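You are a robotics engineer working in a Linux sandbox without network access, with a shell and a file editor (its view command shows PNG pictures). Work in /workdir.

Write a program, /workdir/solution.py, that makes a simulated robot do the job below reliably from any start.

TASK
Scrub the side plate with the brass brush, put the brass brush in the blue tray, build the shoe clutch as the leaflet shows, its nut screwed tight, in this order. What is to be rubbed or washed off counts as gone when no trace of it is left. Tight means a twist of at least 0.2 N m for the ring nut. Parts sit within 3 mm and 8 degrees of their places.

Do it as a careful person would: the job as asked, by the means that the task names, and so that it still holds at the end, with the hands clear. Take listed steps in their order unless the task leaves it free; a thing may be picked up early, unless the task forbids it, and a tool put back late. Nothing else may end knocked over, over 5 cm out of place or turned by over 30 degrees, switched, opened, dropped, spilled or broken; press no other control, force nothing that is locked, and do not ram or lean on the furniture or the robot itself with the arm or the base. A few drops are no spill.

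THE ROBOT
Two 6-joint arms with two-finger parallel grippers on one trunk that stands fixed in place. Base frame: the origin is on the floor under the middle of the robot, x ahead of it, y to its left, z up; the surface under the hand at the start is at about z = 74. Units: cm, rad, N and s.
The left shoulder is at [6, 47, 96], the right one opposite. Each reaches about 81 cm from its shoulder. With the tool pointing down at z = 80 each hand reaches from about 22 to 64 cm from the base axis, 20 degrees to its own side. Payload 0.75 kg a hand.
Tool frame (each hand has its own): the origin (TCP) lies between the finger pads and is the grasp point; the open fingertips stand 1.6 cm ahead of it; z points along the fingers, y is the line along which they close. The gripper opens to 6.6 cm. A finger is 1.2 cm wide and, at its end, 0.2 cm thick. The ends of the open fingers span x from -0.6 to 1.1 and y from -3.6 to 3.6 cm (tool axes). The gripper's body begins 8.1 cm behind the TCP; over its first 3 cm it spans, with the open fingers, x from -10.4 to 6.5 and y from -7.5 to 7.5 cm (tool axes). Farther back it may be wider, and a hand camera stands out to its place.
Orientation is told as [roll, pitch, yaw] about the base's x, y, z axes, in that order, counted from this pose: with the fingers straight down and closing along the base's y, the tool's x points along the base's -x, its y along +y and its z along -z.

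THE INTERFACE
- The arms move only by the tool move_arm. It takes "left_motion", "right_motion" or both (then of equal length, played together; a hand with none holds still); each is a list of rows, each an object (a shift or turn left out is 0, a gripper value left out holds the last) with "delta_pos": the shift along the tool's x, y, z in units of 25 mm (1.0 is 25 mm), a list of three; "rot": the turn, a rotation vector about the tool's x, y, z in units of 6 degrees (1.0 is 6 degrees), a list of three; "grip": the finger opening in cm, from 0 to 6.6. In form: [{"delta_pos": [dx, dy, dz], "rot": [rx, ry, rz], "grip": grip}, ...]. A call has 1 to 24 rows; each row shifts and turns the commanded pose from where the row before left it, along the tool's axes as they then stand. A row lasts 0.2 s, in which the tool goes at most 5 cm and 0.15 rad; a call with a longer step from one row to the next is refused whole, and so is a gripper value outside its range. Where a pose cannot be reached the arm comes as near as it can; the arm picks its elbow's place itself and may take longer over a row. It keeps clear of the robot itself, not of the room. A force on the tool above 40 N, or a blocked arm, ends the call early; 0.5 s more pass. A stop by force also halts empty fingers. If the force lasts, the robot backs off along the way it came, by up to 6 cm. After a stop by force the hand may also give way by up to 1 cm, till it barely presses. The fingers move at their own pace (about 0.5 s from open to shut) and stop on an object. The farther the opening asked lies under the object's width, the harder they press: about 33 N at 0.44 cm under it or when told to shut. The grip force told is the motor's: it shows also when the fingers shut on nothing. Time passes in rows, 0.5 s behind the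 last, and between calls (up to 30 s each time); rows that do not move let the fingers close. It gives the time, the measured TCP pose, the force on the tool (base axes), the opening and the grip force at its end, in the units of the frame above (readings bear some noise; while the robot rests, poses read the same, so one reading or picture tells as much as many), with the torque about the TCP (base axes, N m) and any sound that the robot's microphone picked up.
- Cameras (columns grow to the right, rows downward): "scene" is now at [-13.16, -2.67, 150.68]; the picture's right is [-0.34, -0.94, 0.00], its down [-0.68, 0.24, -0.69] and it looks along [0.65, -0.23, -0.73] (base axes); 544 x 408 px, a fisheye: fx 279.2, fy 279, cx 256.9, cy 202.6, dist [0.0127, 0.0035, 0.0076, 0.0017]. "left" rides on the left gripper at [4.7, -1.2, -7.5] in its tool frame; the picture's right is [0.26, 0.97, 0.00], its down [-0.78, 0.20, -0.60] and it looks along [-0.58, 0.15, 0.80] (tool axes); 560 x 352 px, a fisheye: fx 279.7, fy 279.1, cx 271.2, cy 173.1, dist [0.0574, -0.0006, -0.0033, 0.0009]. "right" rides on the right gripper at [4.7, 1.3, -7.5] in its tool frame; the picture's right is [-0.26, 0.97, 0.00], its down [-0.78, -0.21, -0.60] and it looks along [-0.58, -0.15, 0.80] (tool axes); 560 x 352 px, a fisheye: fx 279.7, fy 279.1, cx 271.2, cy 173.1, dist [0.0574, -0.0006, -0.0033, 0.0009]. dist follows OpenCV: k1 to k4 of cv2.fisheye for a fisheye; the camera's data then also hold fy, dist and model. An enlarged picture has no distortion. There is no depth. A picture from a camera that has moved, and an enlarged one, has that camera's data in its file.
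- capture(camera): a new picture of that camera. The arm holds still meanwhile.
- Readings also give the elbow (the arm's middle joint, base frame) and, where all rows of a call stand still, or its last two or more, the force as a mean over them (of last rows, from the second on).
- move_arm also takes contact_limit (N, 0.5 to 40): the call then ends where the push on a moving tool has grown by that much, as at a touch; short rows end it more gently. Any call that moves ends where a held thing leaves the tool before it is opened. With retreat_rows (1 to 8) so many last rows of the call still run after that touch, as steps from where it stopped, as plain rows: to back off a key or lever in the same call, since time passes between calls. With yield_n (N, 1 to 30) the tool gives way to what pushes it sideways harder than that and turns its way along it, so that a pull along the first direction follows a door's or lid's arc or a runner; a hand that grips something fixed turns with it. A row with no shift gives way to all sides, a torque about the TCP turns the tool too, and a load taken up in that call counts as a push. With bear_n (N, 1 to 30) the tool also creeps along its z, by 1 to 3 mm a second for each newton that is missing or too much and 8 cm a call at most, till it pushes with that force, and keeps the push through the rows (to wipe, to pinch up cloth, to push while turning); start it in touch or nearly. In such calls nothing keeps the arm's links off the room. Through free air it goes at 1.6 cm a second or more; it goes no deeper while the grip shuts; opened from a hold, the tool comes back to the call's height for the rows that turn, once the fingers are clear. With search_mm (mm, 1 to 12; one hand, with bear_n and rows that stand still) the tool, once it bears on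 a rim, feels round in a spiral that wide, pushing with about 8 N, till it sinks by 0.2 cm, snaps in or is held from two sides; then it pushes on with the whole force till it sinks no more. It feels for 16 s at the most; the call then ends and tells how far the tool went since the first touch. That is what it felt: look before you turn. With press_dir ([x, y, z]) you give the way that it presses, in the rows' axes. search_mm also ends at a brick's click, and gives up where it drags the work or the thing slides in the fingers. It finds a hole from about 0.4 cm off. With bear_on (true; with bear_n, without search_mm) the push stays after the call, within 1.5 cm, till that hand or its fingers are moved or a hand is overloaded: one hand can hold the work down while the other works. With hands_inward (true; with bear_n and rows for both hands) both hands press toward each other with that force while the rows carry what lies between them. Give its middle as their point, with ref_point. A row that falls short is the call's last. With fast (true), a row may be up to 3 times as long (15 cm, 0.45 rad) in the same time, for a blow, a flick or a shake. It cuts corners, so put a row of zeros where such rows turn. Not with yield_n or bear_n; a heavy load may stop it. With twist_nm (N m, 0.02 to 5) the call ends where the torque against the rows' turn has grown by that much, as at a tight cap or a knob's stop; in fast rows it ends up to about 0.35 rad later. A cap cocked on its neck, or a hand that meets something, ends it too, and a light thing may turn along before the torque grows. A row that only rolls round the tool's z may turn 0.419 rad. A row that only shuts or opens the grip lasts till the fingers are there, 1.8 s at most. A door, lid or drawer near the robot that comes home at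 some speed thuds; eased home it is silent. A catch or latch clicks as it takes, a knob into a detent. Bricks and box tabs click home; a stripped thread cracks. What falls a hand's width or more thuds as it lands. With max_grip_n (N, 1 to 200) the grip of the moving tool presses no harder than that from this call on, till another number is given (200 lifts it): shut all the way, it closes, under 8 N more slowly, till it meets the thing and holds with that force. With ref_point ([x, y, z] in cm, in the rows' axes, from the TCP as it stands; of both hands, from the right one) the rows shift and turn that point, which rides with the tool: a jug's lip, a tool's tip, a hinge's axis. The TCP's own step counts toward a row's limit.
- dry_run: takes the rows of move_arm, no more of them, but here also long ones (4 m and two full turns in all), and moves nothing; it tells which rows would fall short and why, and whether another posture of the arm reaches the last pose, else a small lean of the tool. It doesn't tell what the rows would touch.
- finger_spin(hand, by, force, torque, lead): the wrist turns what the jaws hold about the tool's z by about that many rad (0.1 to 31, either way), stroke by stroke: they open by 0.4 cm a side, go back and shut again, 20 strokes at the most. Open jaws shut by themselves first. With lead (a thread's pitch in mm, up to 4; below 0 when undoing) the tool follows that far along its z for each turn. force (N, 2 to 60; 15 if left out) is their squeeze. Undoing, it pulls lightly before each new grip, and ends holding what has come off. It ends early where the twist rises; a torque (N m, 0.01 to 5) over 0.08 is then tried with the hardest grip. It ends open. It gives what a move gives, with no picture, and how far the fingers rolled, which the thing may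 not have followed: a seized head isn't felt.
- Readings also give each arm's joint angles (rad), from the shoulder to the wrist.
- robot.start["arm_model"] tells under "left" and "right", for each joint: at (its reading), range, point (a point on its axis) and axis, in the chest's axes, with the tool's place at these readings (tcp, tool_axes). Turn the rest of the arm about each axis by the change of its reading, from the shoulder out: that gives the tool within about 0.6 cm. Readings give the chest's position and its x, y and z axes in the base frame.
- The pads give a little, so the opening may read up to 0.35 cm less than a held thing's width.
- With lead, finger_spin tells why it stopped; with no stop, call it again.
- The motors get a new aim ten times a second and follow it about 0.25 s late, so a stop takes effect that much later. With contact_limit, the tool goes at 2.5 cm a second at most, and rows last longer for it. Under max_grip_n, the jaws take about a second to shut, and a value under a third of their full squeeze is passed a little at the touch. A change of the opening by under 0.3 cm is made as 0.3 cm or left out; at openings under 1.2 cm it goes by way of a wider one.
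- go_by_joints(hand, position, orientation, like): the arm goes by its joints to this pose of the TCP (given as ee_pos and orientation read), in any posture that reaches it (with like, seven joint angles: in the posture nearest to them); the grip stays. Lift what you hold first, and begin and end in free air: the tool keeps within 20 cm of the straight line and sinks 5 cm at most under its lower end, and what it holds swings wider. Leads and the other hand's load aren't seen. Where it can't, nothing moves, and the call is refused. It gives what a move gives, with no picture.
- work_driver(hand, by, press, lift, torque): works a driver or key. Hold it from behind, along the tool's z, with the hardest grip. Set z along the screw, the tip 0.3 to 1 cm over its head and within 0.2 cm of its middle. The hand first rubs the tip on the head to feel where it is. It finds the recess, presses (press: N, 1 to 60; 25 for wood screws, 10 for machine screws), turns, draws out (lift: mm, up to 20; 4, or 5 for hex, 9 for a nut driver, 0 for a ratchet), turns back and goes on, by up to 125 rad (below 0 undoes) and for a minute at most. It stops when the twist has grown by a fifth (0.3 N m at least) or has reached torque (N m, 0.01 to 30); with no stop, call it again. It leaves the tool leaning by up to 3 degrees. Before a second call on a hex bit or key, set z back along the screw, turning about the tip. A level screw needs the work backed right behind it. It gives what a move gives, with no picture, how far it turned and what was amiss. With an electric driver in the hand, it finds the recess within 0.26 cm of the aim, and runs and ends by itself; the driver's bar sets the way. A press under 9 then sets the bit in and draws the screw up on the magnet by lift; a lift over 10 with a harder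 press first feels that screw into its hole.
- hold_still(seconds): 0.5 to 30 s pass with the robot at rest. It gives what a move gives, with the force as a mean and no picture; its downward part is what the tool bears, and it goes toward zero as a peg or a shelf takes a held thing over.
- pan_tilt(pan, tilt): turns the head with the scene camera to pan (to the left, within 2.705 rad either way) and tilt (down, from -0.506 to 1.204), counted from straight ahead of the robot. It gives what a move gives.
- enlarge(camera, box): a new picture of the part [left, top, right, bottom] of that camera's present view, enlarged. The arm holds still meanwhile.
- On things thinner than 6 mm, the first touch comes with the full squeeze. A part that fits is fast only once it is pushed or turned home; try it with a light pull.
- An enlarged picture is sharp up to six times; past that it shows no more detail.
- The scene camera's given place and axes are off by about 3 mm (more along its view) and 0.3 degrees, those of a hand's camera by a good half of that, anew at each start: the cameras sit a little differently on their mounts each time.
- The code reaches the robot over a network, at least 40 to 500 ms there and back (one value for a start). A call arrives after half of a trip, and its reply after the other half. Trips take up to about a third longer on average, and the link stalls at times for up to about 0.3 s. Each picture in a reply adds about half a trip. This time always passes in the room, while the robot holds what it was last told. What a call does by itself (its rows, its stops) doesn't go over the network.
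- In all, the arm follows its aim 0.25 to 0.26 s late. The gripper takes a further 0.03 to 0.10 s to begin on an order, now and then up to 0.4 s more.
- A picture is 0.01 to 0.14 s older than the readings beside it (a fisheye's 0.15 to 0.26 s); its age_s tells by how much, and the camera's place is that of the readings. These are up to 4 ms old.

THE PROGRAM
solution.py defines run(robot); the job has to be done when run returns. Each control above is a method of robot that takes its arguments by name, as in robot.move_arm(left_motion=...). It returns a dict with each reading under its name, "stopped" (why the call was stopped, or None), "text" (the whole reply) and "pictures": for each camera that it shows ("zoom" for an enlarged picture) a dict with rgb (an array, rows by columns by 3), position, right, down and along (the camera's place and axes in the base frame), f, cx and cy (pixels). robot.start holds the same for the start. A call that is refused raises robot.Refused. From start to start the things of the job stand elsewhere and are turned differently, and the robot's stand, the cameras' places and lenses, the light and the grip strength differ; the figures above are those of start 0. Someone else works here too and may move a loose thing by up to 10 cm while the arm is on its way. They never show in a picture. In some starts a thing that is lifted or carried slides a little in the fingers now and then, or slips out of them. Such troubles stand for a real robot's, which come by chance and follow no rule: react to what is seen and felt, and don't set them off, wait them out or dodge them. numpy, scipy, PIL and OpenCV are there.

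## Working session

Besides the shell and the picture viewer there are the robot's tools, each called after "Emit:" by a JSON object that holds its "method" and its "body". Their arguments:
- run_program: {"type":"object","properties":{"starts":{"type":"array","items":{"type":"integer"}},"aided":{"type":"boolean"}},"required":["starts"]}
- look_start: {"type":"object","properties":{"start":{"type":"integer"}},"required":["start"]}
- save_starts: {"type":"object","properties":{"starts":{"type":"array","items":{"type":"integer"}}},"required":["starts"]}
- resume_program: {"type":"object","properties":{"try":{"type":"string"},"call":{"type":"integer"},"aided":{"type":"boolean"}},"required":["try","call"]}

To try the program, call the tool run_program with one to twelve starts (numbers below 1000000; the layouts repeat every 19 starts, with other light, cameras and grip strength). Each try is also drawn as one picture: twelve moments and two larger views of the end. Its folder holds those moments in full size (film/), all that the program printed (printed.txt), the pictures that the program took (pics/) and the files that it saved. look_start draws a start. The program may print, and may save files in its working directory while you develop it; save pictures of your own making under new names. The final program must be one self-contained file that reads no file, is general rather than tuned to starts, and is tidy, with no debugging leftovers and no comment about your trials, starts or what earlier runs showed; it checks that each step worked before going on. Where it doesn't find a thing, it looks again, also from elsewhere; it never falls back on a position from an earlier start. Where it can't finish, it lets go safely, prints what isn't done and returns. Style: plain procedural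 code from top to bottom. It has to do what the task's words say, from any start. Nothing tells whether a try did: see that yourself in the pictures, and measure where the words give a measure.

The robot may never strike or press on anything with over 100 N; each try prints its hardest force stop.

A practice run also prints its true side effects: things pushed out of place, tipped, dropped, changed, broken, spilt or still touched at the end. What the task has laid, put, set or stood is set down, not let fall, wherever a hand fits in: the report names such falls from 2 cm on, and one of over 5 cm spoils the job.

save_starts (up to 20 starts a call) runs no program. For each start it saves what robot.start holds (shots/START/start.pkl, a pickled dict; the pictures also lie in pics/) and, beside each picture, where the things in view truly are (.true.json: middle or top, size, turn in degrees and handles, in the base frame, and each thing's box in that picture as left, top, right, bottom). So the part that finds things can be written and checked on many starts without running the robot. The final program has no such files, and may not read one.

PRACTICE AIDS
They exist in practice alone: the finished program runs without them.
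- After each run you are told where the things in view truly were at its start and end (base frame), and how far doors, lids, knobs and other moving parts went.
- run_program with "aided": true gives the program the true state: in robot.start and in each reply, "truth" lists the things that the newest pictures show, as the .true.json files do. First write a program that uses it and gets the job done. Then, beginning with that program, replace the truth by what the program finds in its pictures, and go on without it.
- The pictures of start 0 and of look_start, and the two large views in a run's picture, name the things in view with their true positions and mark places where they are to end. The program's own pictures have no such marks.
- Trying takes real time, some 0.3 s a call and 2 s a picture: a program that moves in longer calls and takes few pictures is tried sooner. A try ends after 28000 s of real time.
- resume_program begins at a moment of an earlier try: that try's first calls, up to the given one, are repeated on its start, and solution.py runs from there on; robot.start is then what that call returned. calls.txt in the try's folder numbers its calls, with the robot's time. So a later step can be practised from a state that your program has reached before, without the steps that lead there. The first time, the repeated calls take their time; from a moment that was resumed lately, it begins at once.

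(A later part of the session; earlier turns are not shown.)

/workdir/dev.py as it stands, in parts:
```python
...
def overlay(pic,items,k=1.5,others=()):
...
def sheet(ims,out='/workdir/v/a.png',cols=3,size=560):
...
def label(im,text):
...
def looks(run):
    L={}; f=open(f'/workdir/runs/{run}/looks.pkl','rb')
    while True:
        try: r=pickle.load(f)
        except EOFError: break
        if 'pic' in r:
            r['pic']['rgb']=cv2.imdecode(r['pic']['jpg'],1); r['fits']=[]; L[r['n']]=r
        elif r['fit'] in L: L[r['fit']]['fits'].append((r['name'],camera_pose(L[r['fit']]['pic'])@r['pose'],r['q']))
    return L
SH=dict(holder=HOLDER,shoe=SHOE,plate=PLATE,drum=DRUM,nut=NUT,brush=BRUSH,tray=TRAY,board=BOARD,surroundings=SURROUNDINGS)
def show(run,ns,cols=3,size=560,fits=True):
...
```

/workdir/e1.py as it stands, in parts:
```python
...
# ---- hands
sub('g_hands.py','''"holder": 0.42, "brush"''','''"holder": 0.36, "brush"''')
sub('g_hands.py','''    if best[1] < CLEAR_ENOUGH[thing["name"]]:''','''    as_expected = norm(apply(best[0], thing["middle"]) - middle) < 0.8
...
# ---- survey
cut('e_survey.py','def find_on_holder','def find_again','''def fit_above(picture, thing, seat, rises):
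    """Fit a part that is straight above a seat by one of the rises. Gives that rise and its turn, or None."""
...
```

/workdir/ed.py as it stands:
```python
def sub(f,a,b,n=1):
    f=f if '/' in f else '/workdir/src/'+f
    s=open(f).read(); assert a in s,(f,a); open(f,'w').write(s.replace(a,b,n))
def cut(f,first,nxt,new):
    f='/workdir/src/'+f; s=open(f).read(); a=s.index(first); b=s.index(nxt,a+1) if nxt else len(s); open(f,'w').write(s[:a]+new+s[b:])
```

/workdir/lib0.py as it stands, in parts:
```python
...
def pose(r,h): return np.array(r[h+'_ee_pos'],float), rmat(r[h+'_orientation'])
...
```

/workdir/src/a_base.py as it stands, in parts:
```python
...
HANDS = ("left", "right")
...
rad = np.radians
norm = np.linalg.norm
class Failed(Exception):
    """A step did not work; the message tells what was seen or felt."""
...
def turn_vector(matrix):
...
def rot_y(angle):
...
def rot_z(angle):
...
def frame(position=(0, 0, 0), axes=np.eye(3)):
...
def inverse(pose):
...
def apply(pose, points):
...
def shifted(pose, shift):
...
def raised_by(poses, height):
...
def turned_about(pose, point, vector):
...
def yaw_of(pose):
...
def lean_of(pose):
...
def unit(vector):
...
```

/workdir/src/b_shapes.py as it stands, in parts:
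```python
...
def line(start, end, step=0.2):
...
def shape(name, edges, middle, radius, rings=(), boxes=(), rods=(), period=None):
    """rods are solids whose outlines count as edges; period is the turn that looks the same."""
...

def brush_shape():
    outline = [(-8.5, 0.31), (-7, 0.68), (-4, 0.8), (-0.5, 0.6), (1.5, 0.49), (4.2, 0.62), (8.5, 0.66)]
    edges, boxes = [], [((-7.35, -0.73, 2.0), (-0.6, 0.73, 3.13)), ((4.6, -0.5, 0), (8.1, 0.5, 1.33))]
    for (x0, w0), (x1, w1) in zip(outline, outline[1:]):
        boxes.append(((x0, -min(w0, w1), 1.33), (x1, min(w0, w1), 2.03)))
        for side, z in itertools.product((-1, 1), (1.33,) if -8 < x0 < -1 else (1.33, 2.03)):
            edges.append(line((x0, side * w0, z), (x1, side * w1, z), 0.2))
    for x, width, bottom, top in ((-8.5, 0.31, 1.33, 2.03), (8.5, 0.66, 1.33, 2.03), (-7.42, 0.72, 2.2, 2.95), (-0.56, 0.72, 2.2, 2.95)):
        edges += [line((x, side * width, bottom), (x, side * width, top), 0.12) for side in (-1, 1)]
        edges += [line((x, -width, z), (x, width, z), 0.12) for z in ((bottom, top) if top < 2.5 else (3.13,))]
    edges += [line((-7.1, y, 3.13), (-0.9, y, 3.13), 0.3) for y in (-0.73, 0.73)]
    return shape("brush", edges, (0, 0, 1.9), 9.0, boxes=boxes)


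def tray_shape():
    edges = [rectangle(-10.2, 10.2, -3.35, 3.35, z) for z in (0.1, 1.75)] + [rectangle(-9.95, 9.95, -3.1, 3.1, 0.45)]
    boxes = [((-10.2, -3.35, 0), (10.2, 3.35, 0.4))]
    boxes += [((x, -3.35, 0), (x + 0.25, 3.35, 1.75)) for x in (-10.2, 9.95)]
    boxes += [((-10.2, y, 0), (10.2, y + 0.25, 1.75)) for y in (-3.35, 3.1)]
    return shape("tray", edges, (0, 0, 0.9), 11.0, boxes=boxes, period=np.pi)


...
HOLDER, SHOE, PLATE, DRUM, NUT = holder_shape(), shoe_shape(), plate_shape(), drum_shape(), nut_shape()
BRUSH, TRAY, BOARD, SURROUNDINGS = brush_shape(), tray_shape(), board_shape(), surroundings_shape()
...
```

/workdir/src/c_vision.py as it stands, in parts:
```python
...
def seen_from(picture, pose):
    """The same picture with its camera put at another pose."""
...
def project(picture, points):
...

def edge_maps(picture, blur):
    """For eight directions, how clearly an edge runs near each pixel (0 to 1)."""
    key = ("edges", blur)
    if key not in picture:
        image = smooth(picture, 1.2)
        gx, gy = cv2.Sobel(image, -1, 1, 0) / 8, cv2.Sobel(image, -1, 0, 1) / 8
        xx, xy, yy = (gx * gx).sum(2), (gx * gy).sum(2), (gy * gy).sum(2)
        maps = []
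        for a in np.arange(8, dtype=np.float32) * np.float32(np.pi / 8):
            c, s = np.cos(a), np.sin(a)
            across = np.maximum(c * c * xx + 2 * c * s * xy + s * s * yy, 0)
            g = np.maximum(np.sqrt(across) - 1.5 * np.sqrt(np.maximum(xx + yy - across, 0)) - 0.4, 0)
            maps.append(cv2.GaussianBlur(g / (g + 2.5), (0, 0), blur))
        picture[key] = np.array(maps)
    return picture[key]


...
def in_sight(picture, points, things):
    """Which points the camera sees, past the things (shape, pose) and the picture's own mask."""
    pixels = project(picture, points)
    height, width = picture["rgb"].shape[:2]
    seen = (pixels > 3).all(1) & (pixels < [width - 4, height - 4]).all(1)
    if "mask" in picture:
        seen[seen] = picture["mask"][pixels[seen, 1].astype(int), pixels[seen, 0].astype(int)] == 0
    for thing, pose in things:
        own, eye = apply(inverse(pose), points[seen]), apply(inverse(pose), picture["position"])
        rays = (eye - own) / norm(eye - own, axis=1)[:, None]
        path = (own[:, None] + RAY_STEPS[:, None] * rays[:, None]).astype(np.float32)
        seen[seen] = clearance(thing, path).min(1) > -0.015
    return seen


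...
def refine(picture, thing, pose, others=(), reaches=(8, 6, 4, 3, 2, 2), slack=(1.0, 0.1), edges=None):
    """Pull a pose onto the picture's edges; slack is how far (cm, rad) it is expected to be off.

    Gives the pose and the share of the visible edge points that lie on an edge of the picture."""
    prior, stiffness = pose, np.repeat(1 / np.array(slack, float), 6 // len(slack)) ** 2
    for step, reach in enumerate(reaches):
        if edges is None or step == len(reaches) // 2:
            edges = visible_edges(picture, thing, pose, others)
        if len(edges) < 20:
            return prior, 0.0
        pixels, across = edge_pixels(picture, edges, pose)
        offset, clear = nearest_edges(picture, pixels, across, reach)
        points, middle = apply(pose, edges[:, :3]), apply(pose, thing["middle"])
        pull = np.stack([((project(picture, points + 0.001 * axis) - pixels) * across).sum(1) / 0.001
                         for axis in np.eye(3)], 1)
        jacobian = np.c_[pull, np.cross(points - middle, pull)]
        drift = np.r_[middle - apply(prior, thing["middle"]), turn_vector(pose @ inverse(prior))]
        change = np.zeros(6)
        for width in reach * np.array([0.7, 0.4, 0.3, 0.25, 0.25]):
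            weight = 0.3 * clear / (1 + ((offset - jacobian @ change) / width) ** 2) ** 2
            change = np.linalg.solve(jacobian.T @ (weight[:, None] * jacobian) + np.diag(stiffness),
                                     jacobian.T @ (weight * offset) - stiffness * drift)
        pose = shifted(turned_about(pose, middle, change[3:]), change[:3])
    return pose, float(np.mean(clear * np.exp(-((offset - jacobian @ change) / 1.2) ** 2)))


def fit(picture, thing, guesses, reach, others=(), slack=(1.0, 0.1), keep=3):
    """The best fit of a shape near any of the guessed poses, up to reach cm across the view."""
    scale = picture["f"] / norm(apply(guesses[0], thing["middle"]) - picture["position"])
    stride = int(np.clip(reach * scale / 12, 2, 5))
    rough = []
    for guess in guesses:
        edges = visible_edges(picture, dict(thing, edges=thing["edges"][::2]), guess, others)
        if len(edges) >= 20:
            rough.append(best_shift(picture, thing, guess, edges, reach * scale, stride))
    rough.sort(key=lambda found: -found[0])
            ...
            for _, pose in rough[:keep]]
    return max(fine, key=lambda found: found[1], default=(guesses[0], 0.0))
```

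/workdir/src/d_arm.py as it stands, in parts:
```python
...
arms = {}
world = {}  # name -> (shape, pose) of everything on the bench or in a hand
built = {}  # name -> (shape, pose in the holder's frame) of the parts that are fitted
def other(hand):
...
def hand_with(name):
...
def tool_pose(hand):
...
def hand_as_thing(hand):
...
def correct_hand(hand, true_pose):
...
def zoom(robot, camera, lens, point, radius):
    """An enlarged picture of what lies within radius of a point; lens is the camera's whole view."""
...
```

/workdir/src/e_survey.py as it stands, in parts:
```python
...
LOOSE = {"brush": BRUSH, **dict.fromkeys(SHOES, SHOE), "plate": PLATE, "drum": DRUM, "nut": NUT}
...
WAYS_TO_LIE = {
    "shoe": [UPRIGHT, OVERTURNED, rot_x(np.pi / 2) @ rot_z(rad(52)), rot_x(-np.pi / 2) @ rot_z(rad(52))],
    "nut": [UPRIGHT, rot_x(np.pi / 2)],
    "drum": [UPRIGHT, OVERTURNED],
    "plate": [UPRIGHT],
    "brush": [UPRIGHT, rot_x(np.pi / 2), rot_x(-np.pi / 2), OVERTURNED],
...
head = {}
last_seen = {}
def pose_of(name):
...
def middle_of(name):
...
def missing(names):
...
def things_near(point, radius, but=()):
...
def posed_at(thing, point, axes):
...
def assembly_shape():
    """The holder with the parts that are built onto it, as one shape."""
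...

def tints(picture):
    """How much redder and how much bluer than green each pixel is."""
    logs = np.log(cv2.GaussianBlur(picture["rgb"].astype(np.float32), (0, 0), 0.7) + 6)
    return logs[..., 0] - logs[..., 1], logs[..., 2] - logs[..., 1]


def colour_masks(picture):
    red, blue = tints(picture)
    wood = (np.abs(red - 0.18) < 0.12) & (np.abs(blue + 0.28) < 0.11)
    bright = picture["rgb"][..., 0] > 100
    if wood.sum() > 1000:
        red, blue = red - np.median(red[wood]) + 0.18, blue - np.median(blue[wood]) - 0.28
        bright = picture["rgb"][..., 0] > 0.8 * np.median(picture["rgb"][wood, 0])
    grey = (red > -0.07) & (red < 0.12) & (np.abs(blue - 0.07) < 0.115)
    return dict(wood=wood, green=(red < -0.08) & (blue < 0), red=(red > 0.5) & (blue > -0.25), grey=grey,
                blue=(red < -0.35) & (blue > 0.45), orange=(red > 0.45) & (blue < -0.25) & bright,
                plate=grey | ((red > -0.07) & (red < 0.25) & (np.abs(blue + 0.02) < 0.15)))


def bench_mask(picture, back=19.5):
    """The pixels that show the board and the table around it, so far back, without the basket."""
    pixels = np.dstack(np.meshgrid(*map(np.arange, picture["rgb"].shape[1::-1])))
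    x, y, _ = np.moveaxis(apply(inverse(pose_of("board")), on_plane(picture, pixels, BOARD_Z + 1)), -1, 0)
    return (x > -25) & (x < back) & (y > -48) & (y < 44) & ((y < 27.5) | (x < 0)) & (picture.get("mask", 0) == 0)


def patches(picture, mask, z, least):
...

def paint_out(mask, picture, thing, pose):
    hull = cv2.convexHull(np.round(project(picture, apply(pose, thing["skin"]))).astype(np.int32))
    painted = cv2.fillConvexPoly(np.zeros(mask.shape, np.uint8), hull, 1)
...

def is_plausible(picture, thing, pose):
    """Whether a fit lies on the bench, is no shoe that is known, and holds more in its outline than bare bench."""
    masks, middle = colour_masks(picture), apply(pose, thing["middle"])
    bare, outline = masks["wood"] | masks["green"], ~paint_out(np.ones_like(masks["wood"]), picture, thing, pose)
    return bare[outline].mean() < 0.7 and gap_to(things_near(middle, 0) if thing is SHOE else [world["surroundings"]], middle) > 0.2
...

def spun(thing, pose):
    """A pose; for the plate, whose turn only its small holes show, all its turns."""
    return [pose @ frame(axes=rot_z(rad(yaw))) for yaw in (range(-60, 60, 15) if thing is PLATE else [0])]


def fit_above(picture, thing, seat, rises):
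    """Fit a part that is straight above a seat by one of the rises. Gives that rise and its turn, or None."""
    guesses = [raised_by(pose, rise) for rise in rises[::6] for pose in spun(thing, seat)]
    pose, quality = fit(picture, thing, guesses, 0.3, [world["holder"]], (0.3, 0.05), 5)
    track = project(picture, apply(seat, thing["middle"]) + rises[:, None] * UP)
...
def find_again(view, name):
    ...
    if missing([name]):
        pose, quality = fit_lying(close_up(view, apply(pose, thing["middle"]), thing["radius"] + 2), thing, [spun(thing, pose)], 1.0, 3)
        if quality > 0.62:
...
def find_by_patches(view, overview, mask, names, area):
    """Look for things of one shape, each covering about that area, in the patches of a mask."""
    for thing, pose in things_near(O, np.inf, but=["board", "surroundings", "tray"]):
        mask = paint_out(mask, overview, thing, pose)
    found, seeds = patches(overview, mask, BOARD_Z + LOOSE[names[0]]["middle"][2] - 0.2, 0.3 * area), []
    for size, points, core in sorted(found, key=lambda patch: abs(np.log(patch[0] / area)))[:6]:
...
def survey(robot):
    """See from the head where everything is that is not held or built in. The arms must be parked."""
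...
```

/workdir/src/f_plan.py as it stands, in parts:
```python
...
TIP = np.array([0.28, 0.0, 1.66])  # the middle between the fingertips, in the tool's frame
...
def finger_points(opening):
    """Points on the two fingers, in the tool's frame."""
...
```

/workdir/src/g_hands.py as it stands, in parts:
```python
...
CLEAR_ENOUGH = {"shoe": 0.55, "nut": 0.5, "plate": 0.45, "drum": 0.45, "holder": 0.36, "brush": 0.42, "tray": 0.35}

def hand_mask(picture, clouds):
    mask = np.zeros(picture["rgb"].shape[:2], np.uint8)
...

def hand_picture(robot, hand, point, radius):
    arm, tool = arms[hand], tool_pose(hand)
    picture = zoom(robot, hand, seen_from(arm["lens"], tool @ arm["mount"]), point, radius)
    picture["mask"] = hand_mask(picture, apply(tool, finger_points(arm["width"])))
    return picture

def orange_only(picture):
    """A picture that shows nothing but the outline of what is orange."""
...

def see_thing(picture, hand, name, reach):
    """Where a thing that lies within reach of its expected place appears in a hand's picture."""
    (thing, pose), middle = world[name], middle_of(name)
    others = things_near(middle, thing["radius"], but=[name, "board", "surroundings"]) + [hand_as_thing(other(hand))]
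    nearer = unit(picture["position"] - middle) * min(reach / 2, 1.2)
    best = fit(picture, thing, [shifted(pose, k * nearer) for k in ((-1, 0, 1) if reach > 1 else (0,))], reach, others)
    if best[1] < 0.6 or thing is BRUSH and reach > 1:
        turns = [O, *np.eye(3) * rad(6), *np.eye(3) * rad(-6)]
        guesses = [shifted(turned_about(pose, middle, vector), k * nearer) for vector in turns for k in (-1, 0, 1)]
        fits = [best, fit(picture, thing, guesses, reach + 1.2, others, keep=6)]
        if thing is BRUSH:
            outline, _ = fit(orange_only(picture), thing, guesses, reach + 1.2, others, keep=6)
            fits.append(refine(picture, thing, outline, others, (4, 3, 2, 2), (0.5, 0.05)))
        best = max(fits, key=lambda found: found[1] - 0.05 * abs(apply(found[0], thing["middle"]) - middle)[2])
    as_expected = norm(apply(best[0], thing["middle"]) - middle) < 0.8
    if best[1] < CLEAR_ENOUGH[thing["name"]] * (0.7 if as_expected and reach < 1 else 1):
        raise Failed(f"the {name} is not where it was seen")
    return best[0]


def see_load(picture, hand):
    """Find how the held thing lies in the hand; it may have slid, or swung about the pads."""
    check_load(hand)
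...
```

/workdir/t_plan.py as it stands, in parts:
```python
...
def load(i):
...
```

View /workdir/v/a.png

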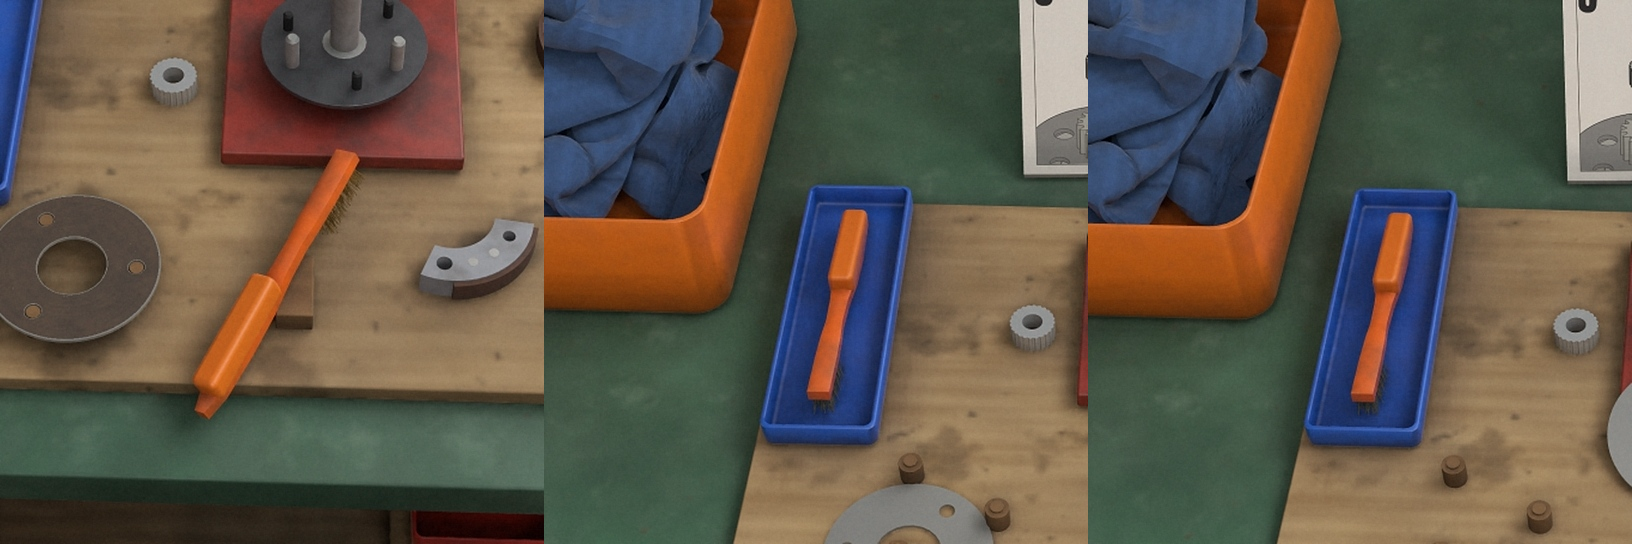

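```bash
cd /workdir && cat > e2.py <<'EOF'
from ed import *
cut('b_shapes.py','def brush_shape','def tray_shape','''def brush_shape():
    """Its hulls are the corners of its orange pieces."""
    outline = [(-8.5, 0.31), (-7, 0.68), (-4, 0.8), (-0.5, 0.6), (1.5, 0.49), (4.2, 0.62), (8.5, 0.64)]
    edges, boxes = [], [((-7.3, -0.71, 2.0), (-0.68, 0.71, 3.02)), ((4.6, -0.5, 0), (8.1, 0.5, 1.33))]
    hulls = [list(itertools.product((-7.35, -0.62), (-0.72, 0.72), (2.0, 3.04)))]
    for (x0, w0), (x1, w1) in zip(outline, outline[1:]):
        boxes.append(((x0, -min(w0, w1), 1.33), (x1, min(w0, w1), 2.03)))
        hulls.append([(x, side * w, z) for x, w in ((x0, w0), (x1, w1)) for side in (-1, 1) for z in (1.33, 2.03)])
        for side, z in itertools.product((-1, 1), (1.33,) if -8 < x0 < -1 else (1.33, 2.03)):
            edges.append(line((x0, side * w0, z), (x1, side * w1, z), 0.2))
    for x, width, bottom, top in ((-8.5, 0.31, 1.33, 2.03), (8.5, 0.64, 1.33, 2.03), (-7.35, 0.71, 2.2, 2.9), (-0.63, 0.71, 2.2, 2.9)):
        edges += [line((x, side * width, bottom), (x, side * width, top), 0.12) for side in (-1, 1)]
        edges += [line((x, -width, z), (x, width, z), 0.12) for z in ((bottom, top) if top < 2.5 else (3.04,))]
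    edges += [line((-7.1, y, 3.02), (-0.9, y, 3.02), 0.3) for y in (-0.71, 0.71)]
    return dict(shape("brush", edges, (0, 0, 1.9), 9.0, boxes=boxes), hulls=np.array(hulls))


''')
sub('c_vision.py','''def edge_maps(''','''def tints(picture):
    """How much redder and how much bluer than green each pixel is."""
    if "tints" not in picture:
        logs = np.log(cv2.GaussianBlur(picture["rgb"].astype(np.float32), (0, 0), 0.7) + 6)
        picture["tints"] = logs[..., 0] - logs[..., 1], logs[..., 2] - logs[..., 1]
    return picture["tints"]


def painted(picture, clouds, margin=0):
    """The pixels within the outline of any of these clouds of points, or within a margin of it."""
    mask = np.zeros(picture["rgb"].shape[:2], np.uint8)
    for points in clouds:
        cv2.fillConvexPoly(mask, cv2.convexHull(np.round(project(picture, points)).astype(np.int32)), 1)
    return cv2.dilate(mask, np.ones((2 * margin + 1,) * 2)) > 0


def orange_match(picture, pose):
    """How well the brush's outline agrees with what is orange there (0 to 1)."""
    red, blue = tints(picture)
    hulls = apply(pose, BRUSH["hulls"])
    near = painted(picture, hulls, 20) & ~picture.get("mask", np.False_)
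    inside, orange = painted(picture, hulls)[near], (red[near] > 0.42) & (blue[near] < -0.2)
    return (inside & orange).sum() / max((inside | orange).sum(), 1)


def edge_maps(''')
sub('c_vision.py','''    Gives the pose and the share of the visible edge points that lie on an edge of the picture."""
    prior, stiffness = pose, np.repeat(1 / np.array(slack, float), 6 // len(slack)) ** 2
''','''    Gives the pose and the share of the visible edge points that lie on an edge of the picture.
    The brush keeps its roll, which pictures hardly show."""
    prior, stiffness = pose, np.diag(np.repeat(1 / np.array(slack, float), 6 // len(slack)) ** 2)
    stiffness[3:, 3:] += 1e6 * (thing is BRUSH) * np.outer(pose[:3, 0], pose[:3, 0])
''')
sub('c_vision.py','''(weight[:, None] * jacobian) + np.diag(stiffness),
                                     jacobian.T @ (weight * offset) - stiffness * drift)''','''(weight[:, None] * jacobian) + stiffness,
                                     jacobian.T @ (weight * offset) - stiffness @ drift)''')
sub('c_vision.py','''    return max(fine, key=lambda found: found[1], default=(guesses[0], 0.0))''','''    if thing is BRUSH:
        fine = [(pose, 0.4 * quality + 0.6 * orange_match(picture, pose) ** 2) for pose, quality in fine]
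    return max(fine, key=lambda found: found[1], default=(guesses[0], 0.0))''')
sub('c_vision.py','''        seen[seen] = picture["mask"][pixels[seen, 1].astype(int), pixels[seen, 0].astype(int)] == 0''','''        seen[seen] = ~picture["mask"][pixels[seen, 1].astype(int), pixels[seen, 0].astype(int)]''')
cut('e_survey.py','def tints','def colour_masks','')
cut('e_survey.py','def paint_out','def is_plausible','')
sub('e_survey.py','''~paint_out(np.ones_like(masks["wood"]), picture, thing, pose)''','''painted(picture, [apply(pose, thing["skin"])], 2)''')
sub('e_survey.py','''    for thing, pose in things_near(O, np.inf, but=["board", "surroundings", "tray"]):
        mask = paint_out(mask, overview, thing, pose)
''','''    known = things_near(O, np.inf, but=["board", "surroundings", "tray"])
    mask = mask & ~painted(overview, [apply(pose, thing["skin"]) for thing, pose in known], 2)
''')
sub('e_survey.py','''& (picture.get("mask", 0) == 0)''','''& ~picture.get("mask", np.False_)''')
cut('g_hands.py','def hand_mask','def hand_picture','')
sub('g_hands.py','''hand_mask(picture, apply(tool, finger_points(arm["width"])))''','''painted(picture, apply(tool, finger_points(arm["width"])), 4)''')
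cut('g_hands.py','def orange_only','def see_load','''def see_thing(picture, hand, name, reach):
    """Where a thing that lies within reach of its expected place appears in a hand's picture.

    From close by only a piece of the brush shows, too little to tell how it is turned."""
    (thing, pose), middle = world[name], middle_of(name)
    others = things_near(middle, thing["radius"], but=[name, "board", "surroundings"]) + [hand_as_thing(other(hand))]
    nearer = unit(picture["position"] - middle) * min(reach / 2, 1.2)
    slack, turns = (1.0, 0.1), [O, *(pose[:3, k] * rad(a) for k in range(thing is BRUSH, 3) for a in (6, -6))]
    if thing is BRUSH and reach < 1:
        slack, turns = (1.0, 0.002), [O]
    best = fit(picture, thing, [shifted(pose, k * nearer) for k in ((-1, 0, 1) if reach > 1 else (0,))], reach, others, slack)
    if best[1] < 0.6 or thing is BRUSH:
        guesses = [shifted(turned_about(pose, middle, vector), k * nearer) for vector in turns for k in (-1, 0, 1)]
        again = fit(picture, thing, guesses, reach + 1.2, others, slack, 12 if thing is BRUSH else 6)
        best = max(best, again, key=lambda found: found[1] - 0.05 * abs(apply(found[0], thing["middle"]) - middle)[2])
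    as_expected = norm(apply(best[0], thing["middle"]) - middle) < 0.8
    if best[1] < CLEAR_ENOUGH[thing["name"]] * (0.7 if as_expected and reach < 1 else 1):
        raise Failed(f"the {name} is not where it was seen")
    return best[0]


''')
sub('/workdir/dev.py',"r['fits']=[];","r['fits']=[]; r['pic'].update({'mask':r['pic']['mask']>0} if 'mask' in r['pic'] else {});")
EOF
python3 e2.py && cat > t_bchain.py <<'EOF'
from dev import *
import os,dev
def setstate(s):
    world.clear(); built.clear()
    for n,(t,p) in s['world'].items(): world[n]=(SH[t],p)
    for h in HANDS: arms[h]=dict(s['arms'][h])
ims=[]
for run in sys.argv[1:]:
    L=looks(run); seqs=[]; prev=-9
    for n,r in L.items():
        h=r['camera']
        if h!='scene' and r['state']['arms'][h]['holds'] is None and r['fits'] and all(f[0]=='brush' for f in r['fits']):
            if n-prev>2: seqs.append([])
            seqs[-1].append(n); prev=n
    for seq in seqs[:3]:
        out=[]
        for j,n in enumerate(seq):
            r=L[n]; h=r['camera']; setstate(r['state']); a=arms[h]; old=a['offset'][2]
            if j: a.update(keep); world['brush']=(BRUSH,B)
            pic=seen_from(r['pic'],tool_pose(h)@a['mount']); qs=[]; f0=dev.fit
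            def spy(*x,**k):
                res=f0(*x,**k); qs.append(res[1]); return res
            dev.fit=spy
            try: seen=see_thing(pic,h,'brush',2.5 if j==0 else .7 if j==1 else .5)
            except Failed: out.append(f'FAIL{max(qs):.2f}'); break
            finally: dev.fit=f0
            tw=np.degrees(turn_vector(inverse(pose_of('brush'))@seen)).round(0)
            if j in (0,len(seq)-1): ims.append(label(overlay(pic,[(BRUSH,seen)]),f'{run[4:]} {n} q{max(qs):.2f}'))
            if hand_with('brush'): correct_hand(h,pose_of('brush')@inverse(seen)@tool_pose(h))
            else:
                th=apply(seen,BRUSH['middle'])[2]-middle_of('brush')[2]; world['brush']=(BRUSH,raised_by(seen,-th)); correct_hand(h,raised_by(tool_pose(h),-th))
            keep=dict(offset=a['offset'],twist=a['twist']); B=pose_of('brush')
            tip=apply(inverse(B)@tool_pose(h),TIP)
            out.append(f"q{max(qs):.2f} z{a['offset'][2]:.2f}"+(f' r{tw}' if j==0 else ''))
        print(run[4:],seq[0],h[0],'HO' if hand_with('brush') else '',' | '.join(out),'tip',tip,flush=True)
pickle.dump(ims,open(f'/tmp/ims_{sys.argv[1]}.pkl','wb'))
EOF
ls -d runs/010_* | xargs -n1 basename | tr '\n' ' '; (python3 t_bchain.py 010_start2 010_start7 010_start14 010_start11 010_start0 010_start1 > /tmp/a1.txt 2>&1 & python3 t_bchain.py $(ls -d runs/010_* | xargs -n1 basename | grep -vE "start(2|7|14|11|0|1)$") > /tmp/a2.txt 2>&1; wait); cat /tmp/a1.txt /tmp/a2.txt
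```

```text
010_start1 010_start11 010_start13 010_start14 010_start16 010_start17 010_start2 010_start3 010_start4 010_start6 010_start7 010_start8 start2 14 r  q0.85 z-0.10 r[-0. -0. -2.] | q0.78 z0.15 | q0.72 z-0.08 tip [-1.96 -0.36  2.4 ]
start2 26 l HO q0.71 z-0.07 r[ 0. -6. -3.] | q0.65 z-0.09 | q0.63 z-0.17 | q0.57 z-0.21 | q0.50 z-0.28 tip [ 5.67 -0.01  2.03]
start2 57 r  q0.70 z0.16 r[-0. -0. -1.] | q0.55 z0.22 | q0.49 z0.21 | q0.47 z0.22 | q0.47 z0.22 tip [-5.16  0.9   2.09]
start7 15 l  q0.74 z-1.15 r[-0.  2.  5.] | q0.68 z-0.76 | q0.66 z-0.74 | q0.61 z-0.75 | q0.52 z-0.81 tip [-3.27 -0.15  2.66]
start7 37 l  q0.74 z-1.03 r[-0.  1.  6.] | q0.73 z-1.01 | q0.70 z-0.78 | q0.71 z-0.83 | q0.70 z-0.72 tip [-2.27 -0.01  1.75]
start7 56 l  q0.82 z0.15 r[ 0. -3.  1.] | q0.74 z-0.02 | q0.75 z0.07 | q0.78 z0.05 | q0.79 z-0.03 tip [6.82 0.61 1.17]
start14 14 l  q0.72 z0.39 r[ 0.  3. -1.] | q0.66 z0.19 | q0.46 z0.03 tip [-3.56 -0.12  2.33]
start14 30 l  q0.82 z-0.13 r[ 0. -1.  1.] | q0.84 z-0.19 | q0.78 z-0.04 | q0.78 z0.08 | q0.78 z-0.00 tip [ 5.7  -0.32  1.97]
start14 51 l  q0.81 z2.12 r[ 0.  2. -2.] | q0.66 z1.45 | q0.71 z1.58 | q0.71 z1.69 | q0.71 z1.57 tip [6.9  0.12 0.97]
start11 15 r  q0.73 z-0.23 r[ 0. -2. -2.] | q0.74 z-0.22 | q0.73 z-0.11 | q0.73 z-0.28 tip [-5.04  0.58  2.12]
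start11 28 l HO q0.79 z0.92 r[ 0.  3. -5.] | q0.78 z1.19 | q0.75 z1.20 | q0.73 z1.11 | q0.70 z1.03 tip [5.66 0.04 1.71]
start11 146 l  q0.78 z0.16 r[ 0. -2. 13.] | q0.78 z0.32 | q0.67 z0.27 | q0.68 z0.21 tip [ 6.9  -0.15  1.12]
Traceback (most recent call last):
  File "/workdir/t_bchain.py", line 9, in <module>
    L=looks(run); seqs=[]; prev=-9
  File "/workdir/dev.py", line 19, in looks
    L={}; f=open(f'/workdir/runs/{run}/looks.pkl','rb')
            ~~~~^^^^^^^^^^^^^^^^^^^^^^^^^^^^^^^^^^^^^^^
FileNotFoundError: [Errno 2] No such file or directory: '/workdir/runs/010_start0/looks.pkl'
start13 15 l  q0.79 z-0.14 r[ 0. -3. -2.] | q0.76 z-0.07 | q0.59 z0.02 | q0.57 z-0.02 | q0.51 z-0.06 tip [6.69 0.6  0.85]
start16 14 l  q0.75 z-0.27 r[-0.  2.  3.] | q0.74 z0.32 | q0.73 z0.36 | q0.73 z0.47 | q0.73 z0.46 tip [-1.23  0.02  2.73]
start16 34 l  q0.80 z-0.24 r[ 0. -2. -1.] | q0.73 z-0.09 | q0.70 z-0.01 | q0.72 z-0.07 tip [6.92 0.21 0.76]
start17 15 l  q0.52 z0.14 r[ 0. -1.  4.] | q0.48 z0.22 | q0.44 z0.64 | q0.44 z0.54 | q0.43 z0.58 tip [-1.89  0.1   2.27]
start17 35 l  q0.83 z0.24 r[ 0. -3.  0.] | q0.78 z0.33 | q0.72 z0.21 tip [ 6.59 -0.09  0.99]
start3 15 l  q0.79 z-0.32 r[ 0. -3.  2.] | q0.71 z0.22 | q0.64 z0.11 | q0.66 z-0.26 tip [6.49 0.14 0.88]
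start4 14 r  q0.44 z0.41 r[-0.  4. -0.] | q0.53 z0.46 | q0.65 z0.63 | q0.63 z0.51 tip [-2.27 -0.06  2.02]
start4 33 l  q0.84 z-0.30 r[ 0.  3. -1.] | q0.78 z-0.44 | q0.77 z-0.37 | q0.75 z-0.37 | q0.80 z-0.56 tip [ 6.5  -0.06  1.12]
start6 15 l  q0.78 z-0.53 r[-0.  1.  1.] | q0.77 z-0.49 | q0.73 z-0.51 | q0.73 z-0.02 tip [-1.55  0.02  1.8 ]
start6 32 l  q0.85 z0.31 r[-0. -6.  0.] | q0.76 z0.36 | q0.72 z0.23 tip [ 6.73 -0.01  0.86]
start6 163 l  q0.80 z-0.13 r[0. 0. 1.] | q0.80 z-0.04 | q0.73 z-0.01 | q0.74 z-0.07 | q0.73 z-0.00 tip [5.78 0.01 0.89]
start8 15 l  q0.85 z-0.54 r[ 0.  1. -4.] | q0.83 z-0.27 | q0.82 z-0.16 tip [ 6.04 -0.04  1.57]
```

```bash
cd /workdir && python3 - <<'EOF'
from dev import *
a=pickle.load(open('/tmp/ims_010_start13.pkl','rb'))
print(len(a)); sheet([a[k] for k in (2,3,6,7,12,13)],cols=3,size=440)
EOF
grep -E "FAILED STEP|-> take" runs/010_start16/log.txt | head -3 | cut -c1-150; grep -E "survey \{" runs/010_start14/log.txt | sed -n 2p | cut -c1-300;  grep -E "survey \{" runs/010_start17/log.txt | sed -n 1p | cut -c1-300
```

```text
24
[25 26]    -> take w 1.5 of 1.6 in hand d [-0.19 -0.08 -0.07] r [-0.2 -0.4 -0.8] cpu2.0
[43 52]    -> take w 1.23 of 1.3 in hand d [ 0.3   0.05 -0.22] r [ 0.2  7.5 -1. ] cpu1.1
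[144 243] FAILED STEP fit_next_part Failed('the left arm did not get through: out of reach')
[49 71]    -> survey {'board': ([48.2, -1.8, 75.2], 0), 'holder': ([53.7, -1.9, 79.2], 0), 'tray': ([53.6, 20.4, 76.1], 0), 'shoe 1': ([48.2, -15.5, 76.0], 1), 'shoe 2': ([41.2, -28.8, 75.7], 25), 'shoe 3': ([32.6, -22.5, 76.0], 1), 'drum': ([57.9, -21.2, 78.1], 1), 'nut': ([30.6, 13.7, 75.4], 89), 
[12 7]    -> survey {'board': ([53.2, -1.8, 75.2], 0), 'holder': ([58.7, -1.9, 79.2], 0), 'tray': ([58.6, 20.4, 76.1], 0), 'plate': ([43.3, 12.7, 76.7], 0), 'brush': ([43.4, -1.3, 77.2], 1), 'drum': ([62.8, -21.2, 78.1], 1), 'shoe 1': ([51.5, -29.1, 75.6], 15), 'shoe 2': ([43.3, -14.4, 76.0], 1), 's
```

View /workdir/v/a.png

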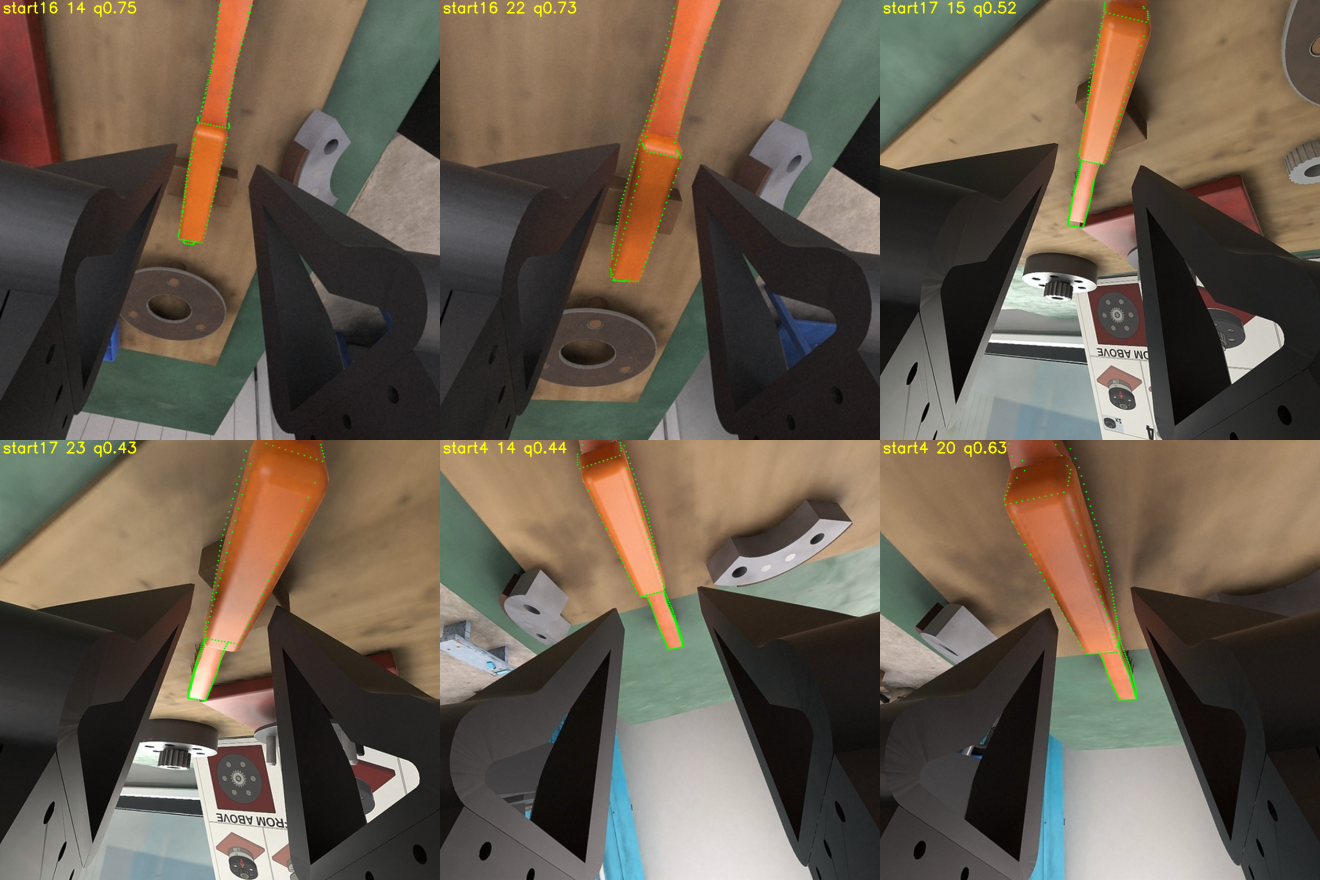

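```bash
cd /workdir && python3 - <<'EOF'
from ed import *
sub('c_vision.py','''    inside, orange = painted(picture, hulls)[near], (red[near] > 0.42) & (blue[near] < -0.2)
''','''    sheen = (picture["rgb"][..., 0] > 200) & (red > 0.1) & (blue < -0.3 * red) & (blue > -0.9 * red)
    inside, orange = painted(picture, hulls)[near], (sheen | (red > 0.42) & (blue < -0.2))[near]
''')
EOF
cat t_survey.py; python3 - <<'EOF'
from dev import *
L=looks('010_start14'); r=L[51]; print(apply(r['state']['world']['brush'][1],BRUSH['middle']),np.degrees(turn_vector(r['state']['world']['brush'][1])),[t for t in r['truth'] if 'brass' in t['name']])
EOF
python3 t_bchain.py 010_start17 010_start4
```

```text
from dev import *
import json,dev,os
SAME={13:None,16:None,17:None}
def fake(pics,count):
    def z(robot,camera,lens,point,radius):
        count.append(1)
        if radius>40: return pics[1]
        return min(pics[1:],key=lambda p:np.abs(project(p,point)-272).max() if p is not pics[1] else 272-radius*p['f']/100*.8)
    return z
ims=[]
for i in [int(a) for a in sys.argv[1:]]:
    fs=sorted(glob.glob(f'runs/00[67]_start{i}/log.pkl'))
    if not fs: continue
    L=pickle.load(open(fs[-1],'rb')); pics=[e.get('pic',e) for e in L]
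    s=pickle.load(open(f'shots/{i}/start.pkl','rb'))
    class R: start=s
    wake_arms(R); count=[]
    world.clear(); last_seen.clear(); head['lens']=pics[0]; dev.zoom=fake(pics,count); t0=time.time(); survey(None); t1=time.time(); n1=len(count); survey(None)
    T=json.load(open(f'shots/{i}/pics/000_scene.true.json'))['things']; out=[]
    for n,(th,pose) in world.items():
        if n in('surroundings','board'): continue
        key=dict(plate='side plate',tray='blue tray',shoe='clutch shoe').get(th['name'],th['name'])
        cen=apply(pose,dict(shoe=(2.4,1.8,.75),drum=(0,0,2.4),brush=(0,0,1.6),holder=(0,0,4.9)).get(th['name'],th['middle']))
        c=[t for t in T if key in t['name'] and 'centre' in t and 'goal' not in t['name'] and 'board' not in t['name']]
        if not c: out.append(n+' ?'); continue
        t=min(c,key=lambda t:norm(cen-t['centre'])); d=norm(cen-t['centre'])
        dy=np.degrees(wrap(yaw_of(pose)-rad(t['yaw']+90*(n in('tray','holder'))),th['period'] or 2*np.pi)) if th['period']!=0 else 0; dt=np.degrees(lean_of(pose))-t['tilt']
        if d>.7 or abs(dy)>3 or abs(dt)>3: out.append(f"{n} d{d:.1f} y{dy:.0f} t{dt:.0f}")
    print(i,f'{t1-t0:.0f}s+{time.time()-t1:.0f}s',n1,len(count)-n1,'missing',missing(LOOSE),out)
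    ims.append(overlay(pics[1],[w for n,w in world.items() if n!='surroundings'],k=2)[300:820])
sheet(ims,cols=3,size=640)
[34.91 29.43 76.75] [ -13.97  -16.36 -137.81] [{'name': 'brass brush', 'centre': [35.7, 29.9, 75.1], 'size': [17.0, 1.6, 3.2], 'yaw': -139.0, 'tilt': 6, 'foot_top_z': [72.6, 77.6]}]
start17 15 l  q0.70 z0.14 r[ 0. -1.  4.] | q0.69 z0.22 | q0.56 z0.64 | q0.58 z0.54 | q0.60 z0.58 tip [-1.89  0.1   2.27]
start17 35 l  q0.84 z0.24 r[ 0. -3.  0.] | q0.80 z0.34 | q0.74 z0.20 tip [ 6.6  -0.09  0.99]
start4 14 r  q0.77 z0.41 r[-0.  4. -0.] | q0.71 z0.81 | q0.67 z0.64 | q0.64 z0.52 tip [-2.28 -0.05  2.03]
start4 33 l  q0.84 z-0.30 r[ 0.  3. -1.] | q0.78 z-0.44 | q0.77 z-0.37 | q0.75 z-0.37 | q0.80 z-0.56 tip [ 6.5  -0.06  1.12]
```

```bash
cd /workdir && python3 - <<'EOF'
from ed import *
cut('e_survey.py','def spun','def fit_above','''def spun(thing, pose):
    """A pose, with the turns that a fit would not find by itself: the plate's yaw and the brush's roll."""
    if thing is BRUSH:
        level = rot_z(yaw_of(pose)) @ rot_y(-np.arcsin(pose[2, 0]))
        return [posed_at(thing, apply(pose, thing["middle"]), level @ way) for way in WAYS_TO_LIE["brush"]]
    return [pose @ frame(axes=rot_z(rad(yaw))) for yaw in (range(-60, 60, 15) if thing is PLATE else [0])]


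''')
sub('e_survey.py','[spun(thing, pose)], 1.0, 3)','[spun(thing, pose)], 1.0, 4)')
EOF
(python3 t_survey.py 0 1 2 3 4 5 6 7 > /tmp/a1.txt 2>&1 & python3 t_survey.py 8 9 10 11 12 14 15 18 > /tmp/a2.txt 2>&1; wait); cat /tmp/a1.txt /tmp/a2.txt
```

```text
0 2s+1s 8 8 missing [] []
1 3s+2s 9 9 missing [] ['brush d0.1 y-1 t-12']
2 2s+2s 7 8 missing [] ['tray d0.7 y-0 t0', 'brush d0.4 y0 t-11']
3 2s+1s 7 7 missing [] ['tray d0.7 y0 t0']
4 3s+1s 6 6 missing [] []
5 2s+1s 7 8 missing [] []
6 2s+1s 7 7 missing [] []
7 2s+1s 7 7 missing [] []
8 2s+2s 7 7 missing [] []
9 2s+1s 7 7 missing [] ['holder d1.2 y-0 t0', 'tray d1.1 y0 t0', 'brush d1.1 y-5 t5', 'shoe 1 d1.2 y0 t2', 'shoe 2 d1.3 y1 t2', 'shoe 3 d1.1 y-1 t1', 'plate d0.9 y2 t1', 'drum d1.3 y0 t1', 'nut d1.1 y0 t1']
10 2s+1s 6 6 missing [] ['holder d0.8 y-0 t0', 'tray d0.9 y-0 t0', 'shoe 3 d0.8 y-0 t1', 'drum d0.9 y0 t1', 'plate d0.7 y2 t0']
11 2s+1s 8 8 missing [] ['shoe 3 d0.2 y0 t6']
12 2s+1s 5 5 missing [] []
14 2s+1s 6 6 missing [] []
15 2s+1s 4 4 missing [] ['holder d1.2 y0 t0', 'tray d1.5 y-0 t0', 'brush d1.0 y2 t2', 'shoe 1 d1.3 y1 t1', 'shoe 2 d1.0 y1 t1', 'shoe 3 d1.0 y-1 t2', 'plate d1.0 y-1 t1', 'drum d1.3 y0 t1', 'nut d1.3 y0 t1']
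18 2s+1s 4 4 missing [] []
```

```bash
cd /workdir && python3 - <<'EOF'
from ed import *
sub('c_vision.py','''    The brush keeps its roll, which pictures hardly show."""''','''    From close by, the brush keeps its roll, which a piece of it hardly shows."""''')
sub('c_vision.py','''    stiffness[3:, 3:] += 1e6 * (thing is BRUSH) * np.outer(pose[:3, 0], pose[:3, 0])
''','''    if thing is BRUSH and norm(pose[:3, 3] - picture["position"]) < 28:
        stiffness[3:, 3:] += 1e6 * np.outer(pose[:3, 0], pose[:3, 0])
''')
EOF
cat > t_resurvey.py <<'EOF'
"""replay the recorded surveys of runs with the present code; report what differs from the truth"""
from dev import *
import dev,os
KEY=dict(plate='side plate',tray='blue tray',shoe='clutch shoe',brush='brass brush')
def setstate(s):
    world.clear(); built.clear()
    for n,(t,p) in s['world'].items(): world[n]=(SH[t],p)
    for n,(t,p) in s['built'].items(): built[n]=(SH[t],p)
    if 'holder' in world: world['holder']=(assembly_shape(),pose_of('holder'))
    for h in HANDS: arms[h]=dict(s['arms'][h])
ims=[]
for run in sys.argv[1:]:
    L=looks(run); ns=list(L); last_seen.clear(); seen=set()
    for j,n in enumerate(ns):
        r=L[n]
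        if r['camera']!='scene' or r['pic']['f']>520: 
            if r['camera']!='scene':
                for nm,(t,p) in r['state']['world'].items():
                    if nm in LOOSE: last_seen[nm]=p
            continue
        pics=[r['pic']]
        for m in ns[j+1:]:
            if L[m]['camera']!='scene' or L[m]['pic']['f']<=520: break
            pics.append(L[m]['pic'])
        setstate(r['state']); head['lens']=None
        def z(robot,camera,lens,point,radius):
            if radius>40: return pics[0]
            return min(pics,key=lambda p:np.abs(project(p,point)-272).max() if p is not pics[0] else 272-radius*p['f']/100*.8)
        dev.zoom=z
        try: survey(None)
        except Failed as e: print(run[4:],n,'FAILED',e); continue
        out=[]
        for nm,(th,pose) in world.items():
            if nm not in LOOSE: continue
            last_seen[nm]=pose
            cen=apply(pose,dict(shoe=(2.4,1.8,.75),drum=(0,0,2.4),brush=(0,0,1.6)).get(th['name'],th['middle']))
            c=[t for t in r['truth'] if KEY.get(th['name'],th['name']) in t['name'] and 'centre' in t and 'goal' not in t['name'] and 'board' not in t['name']]
            if not c: out.append(nm+' ?'); continue
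            t=min(c,key=lambda t:norm(cen-t['centre'])); d=cen-t['centre']; dt=np.degrees(lean_of(pose))-t['tilt']
            if norm(d[:2])>1.5 or abs(d[2])>.6 or abs(dt)>6: out.append(f"{nm} d{d.round(1)} t{dt:.0f}")
        msg=f"missing {missing(LOOSE)} {out}"
        if (out or missing(LOOSE)) and msg[:30] not in seen: print(run[4:],n,list(built)[-1:],msg,flush=True); seen.add(msg[:30])
EOF
(python3 t_survey.py 1 2 9 11 12 7; python3 t_resurvey.py 010_start{1,2,3,4,6,7}) > /tmp/a1.txt 2>&1 & python3 t_resurvey.py 010_start{8,11,13,14,16,17} 011_start19 011_start20 > /tmp/a2.txt 2>&1; wait; cat /tmp/a1.txt /tmp/a2.txt | cut -c1-220
```

```text
1 3s+2s 9 9 missing [] ['brush d0.1 y-1 t-10']
2 2s+1s 7 8 missing [] ['tray d0.7 y-0 t0']
9 2s+1s 7 7 missing [] ['holder d1.2 y-0 t0', 'tray d1.1 y0 t0', 'brush d1.7 y9 t-1', 'shoe 1 d1.2 y0 t2', 'shoe 2 d1.3 y1 t2', 'shoe 3 d1.1 y-1 t1', 'plate d0.9 y2 t1', 'drum d1.3 y0 t1', 'nut d1.1 y0 t1']
11 2s+1s 8 8 missing [] ['brush d0.2 y0 t-3', 'shoe 3 d0.2 y0 t6']
12 2s+1s 5 5 missing [] []
7 2s+1s 7 7 missing [] []
```

```bash
cd /workdir && python3 - <<'EOF'
from dev import *
L=looks('010_start4'); print([(n,round(r['pic']['f'])) for n,r in L.items() if r['camera']=='scene'][:12])
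import json
for i in (1,9): print([t for t in json.load(open(f'shots/{i}/pics/000_scene.true.json'))['things'] if 'brass' in t['name']])
EOF
python3 t_survey.py 1 9 >/dev/null; python3 - <<'EOF'
import sys; sys.argv=['x']
from t_plan import *
ims=[]
for i in (1,9):
    load(i); f=sorted(glob.glob(f'runs/00[67]_start{i}/log.pkl'))[-1]; pics=[e.get('pic',e) for e in pickle.load(open(f,'rb'))]
    p=dev.zoom(None,'scene',None,middle_of('brush'),11); ims+= [overlay(p,[world['brush']]),p['rgb']]; print(p['f'],np.degrees(turn_vector(pose_of('brush'))))
sheet(ims,cols=4,size=420)
EOF
```

```text
[(5, 527), (6, 1640), (7, 1543), (8, 1594), (9, 1547), (10, 1580), (11, 1633), (12, 1594), (85, 1594), (126, 1596), (136, 527), (137, 1640)]
[{'name': 'brass brush', 'centre': [37.3, 1.4, 76.9], 'size': [17.0, 1.6, 3.2], 'yaw': -26.0, 'tilt': 23, 'foot_top_z': [73.5, 80.2], 'box': [248, 251, 278, 297]}]
[{'name': 'brass brush', 'centre': [62.8, -8.7, 76.3], 'size': [17.0, 1.6, 3.2], 'yaw': -88.0, 'tilt': 6, 'foot_top_z': [73.8, 78.8], 'box': [253, 68, 300, 78]}]
1646.9 [  3.47 -12.54 -25.88]
1607.2 [-136.54  108.98    1.95]
```

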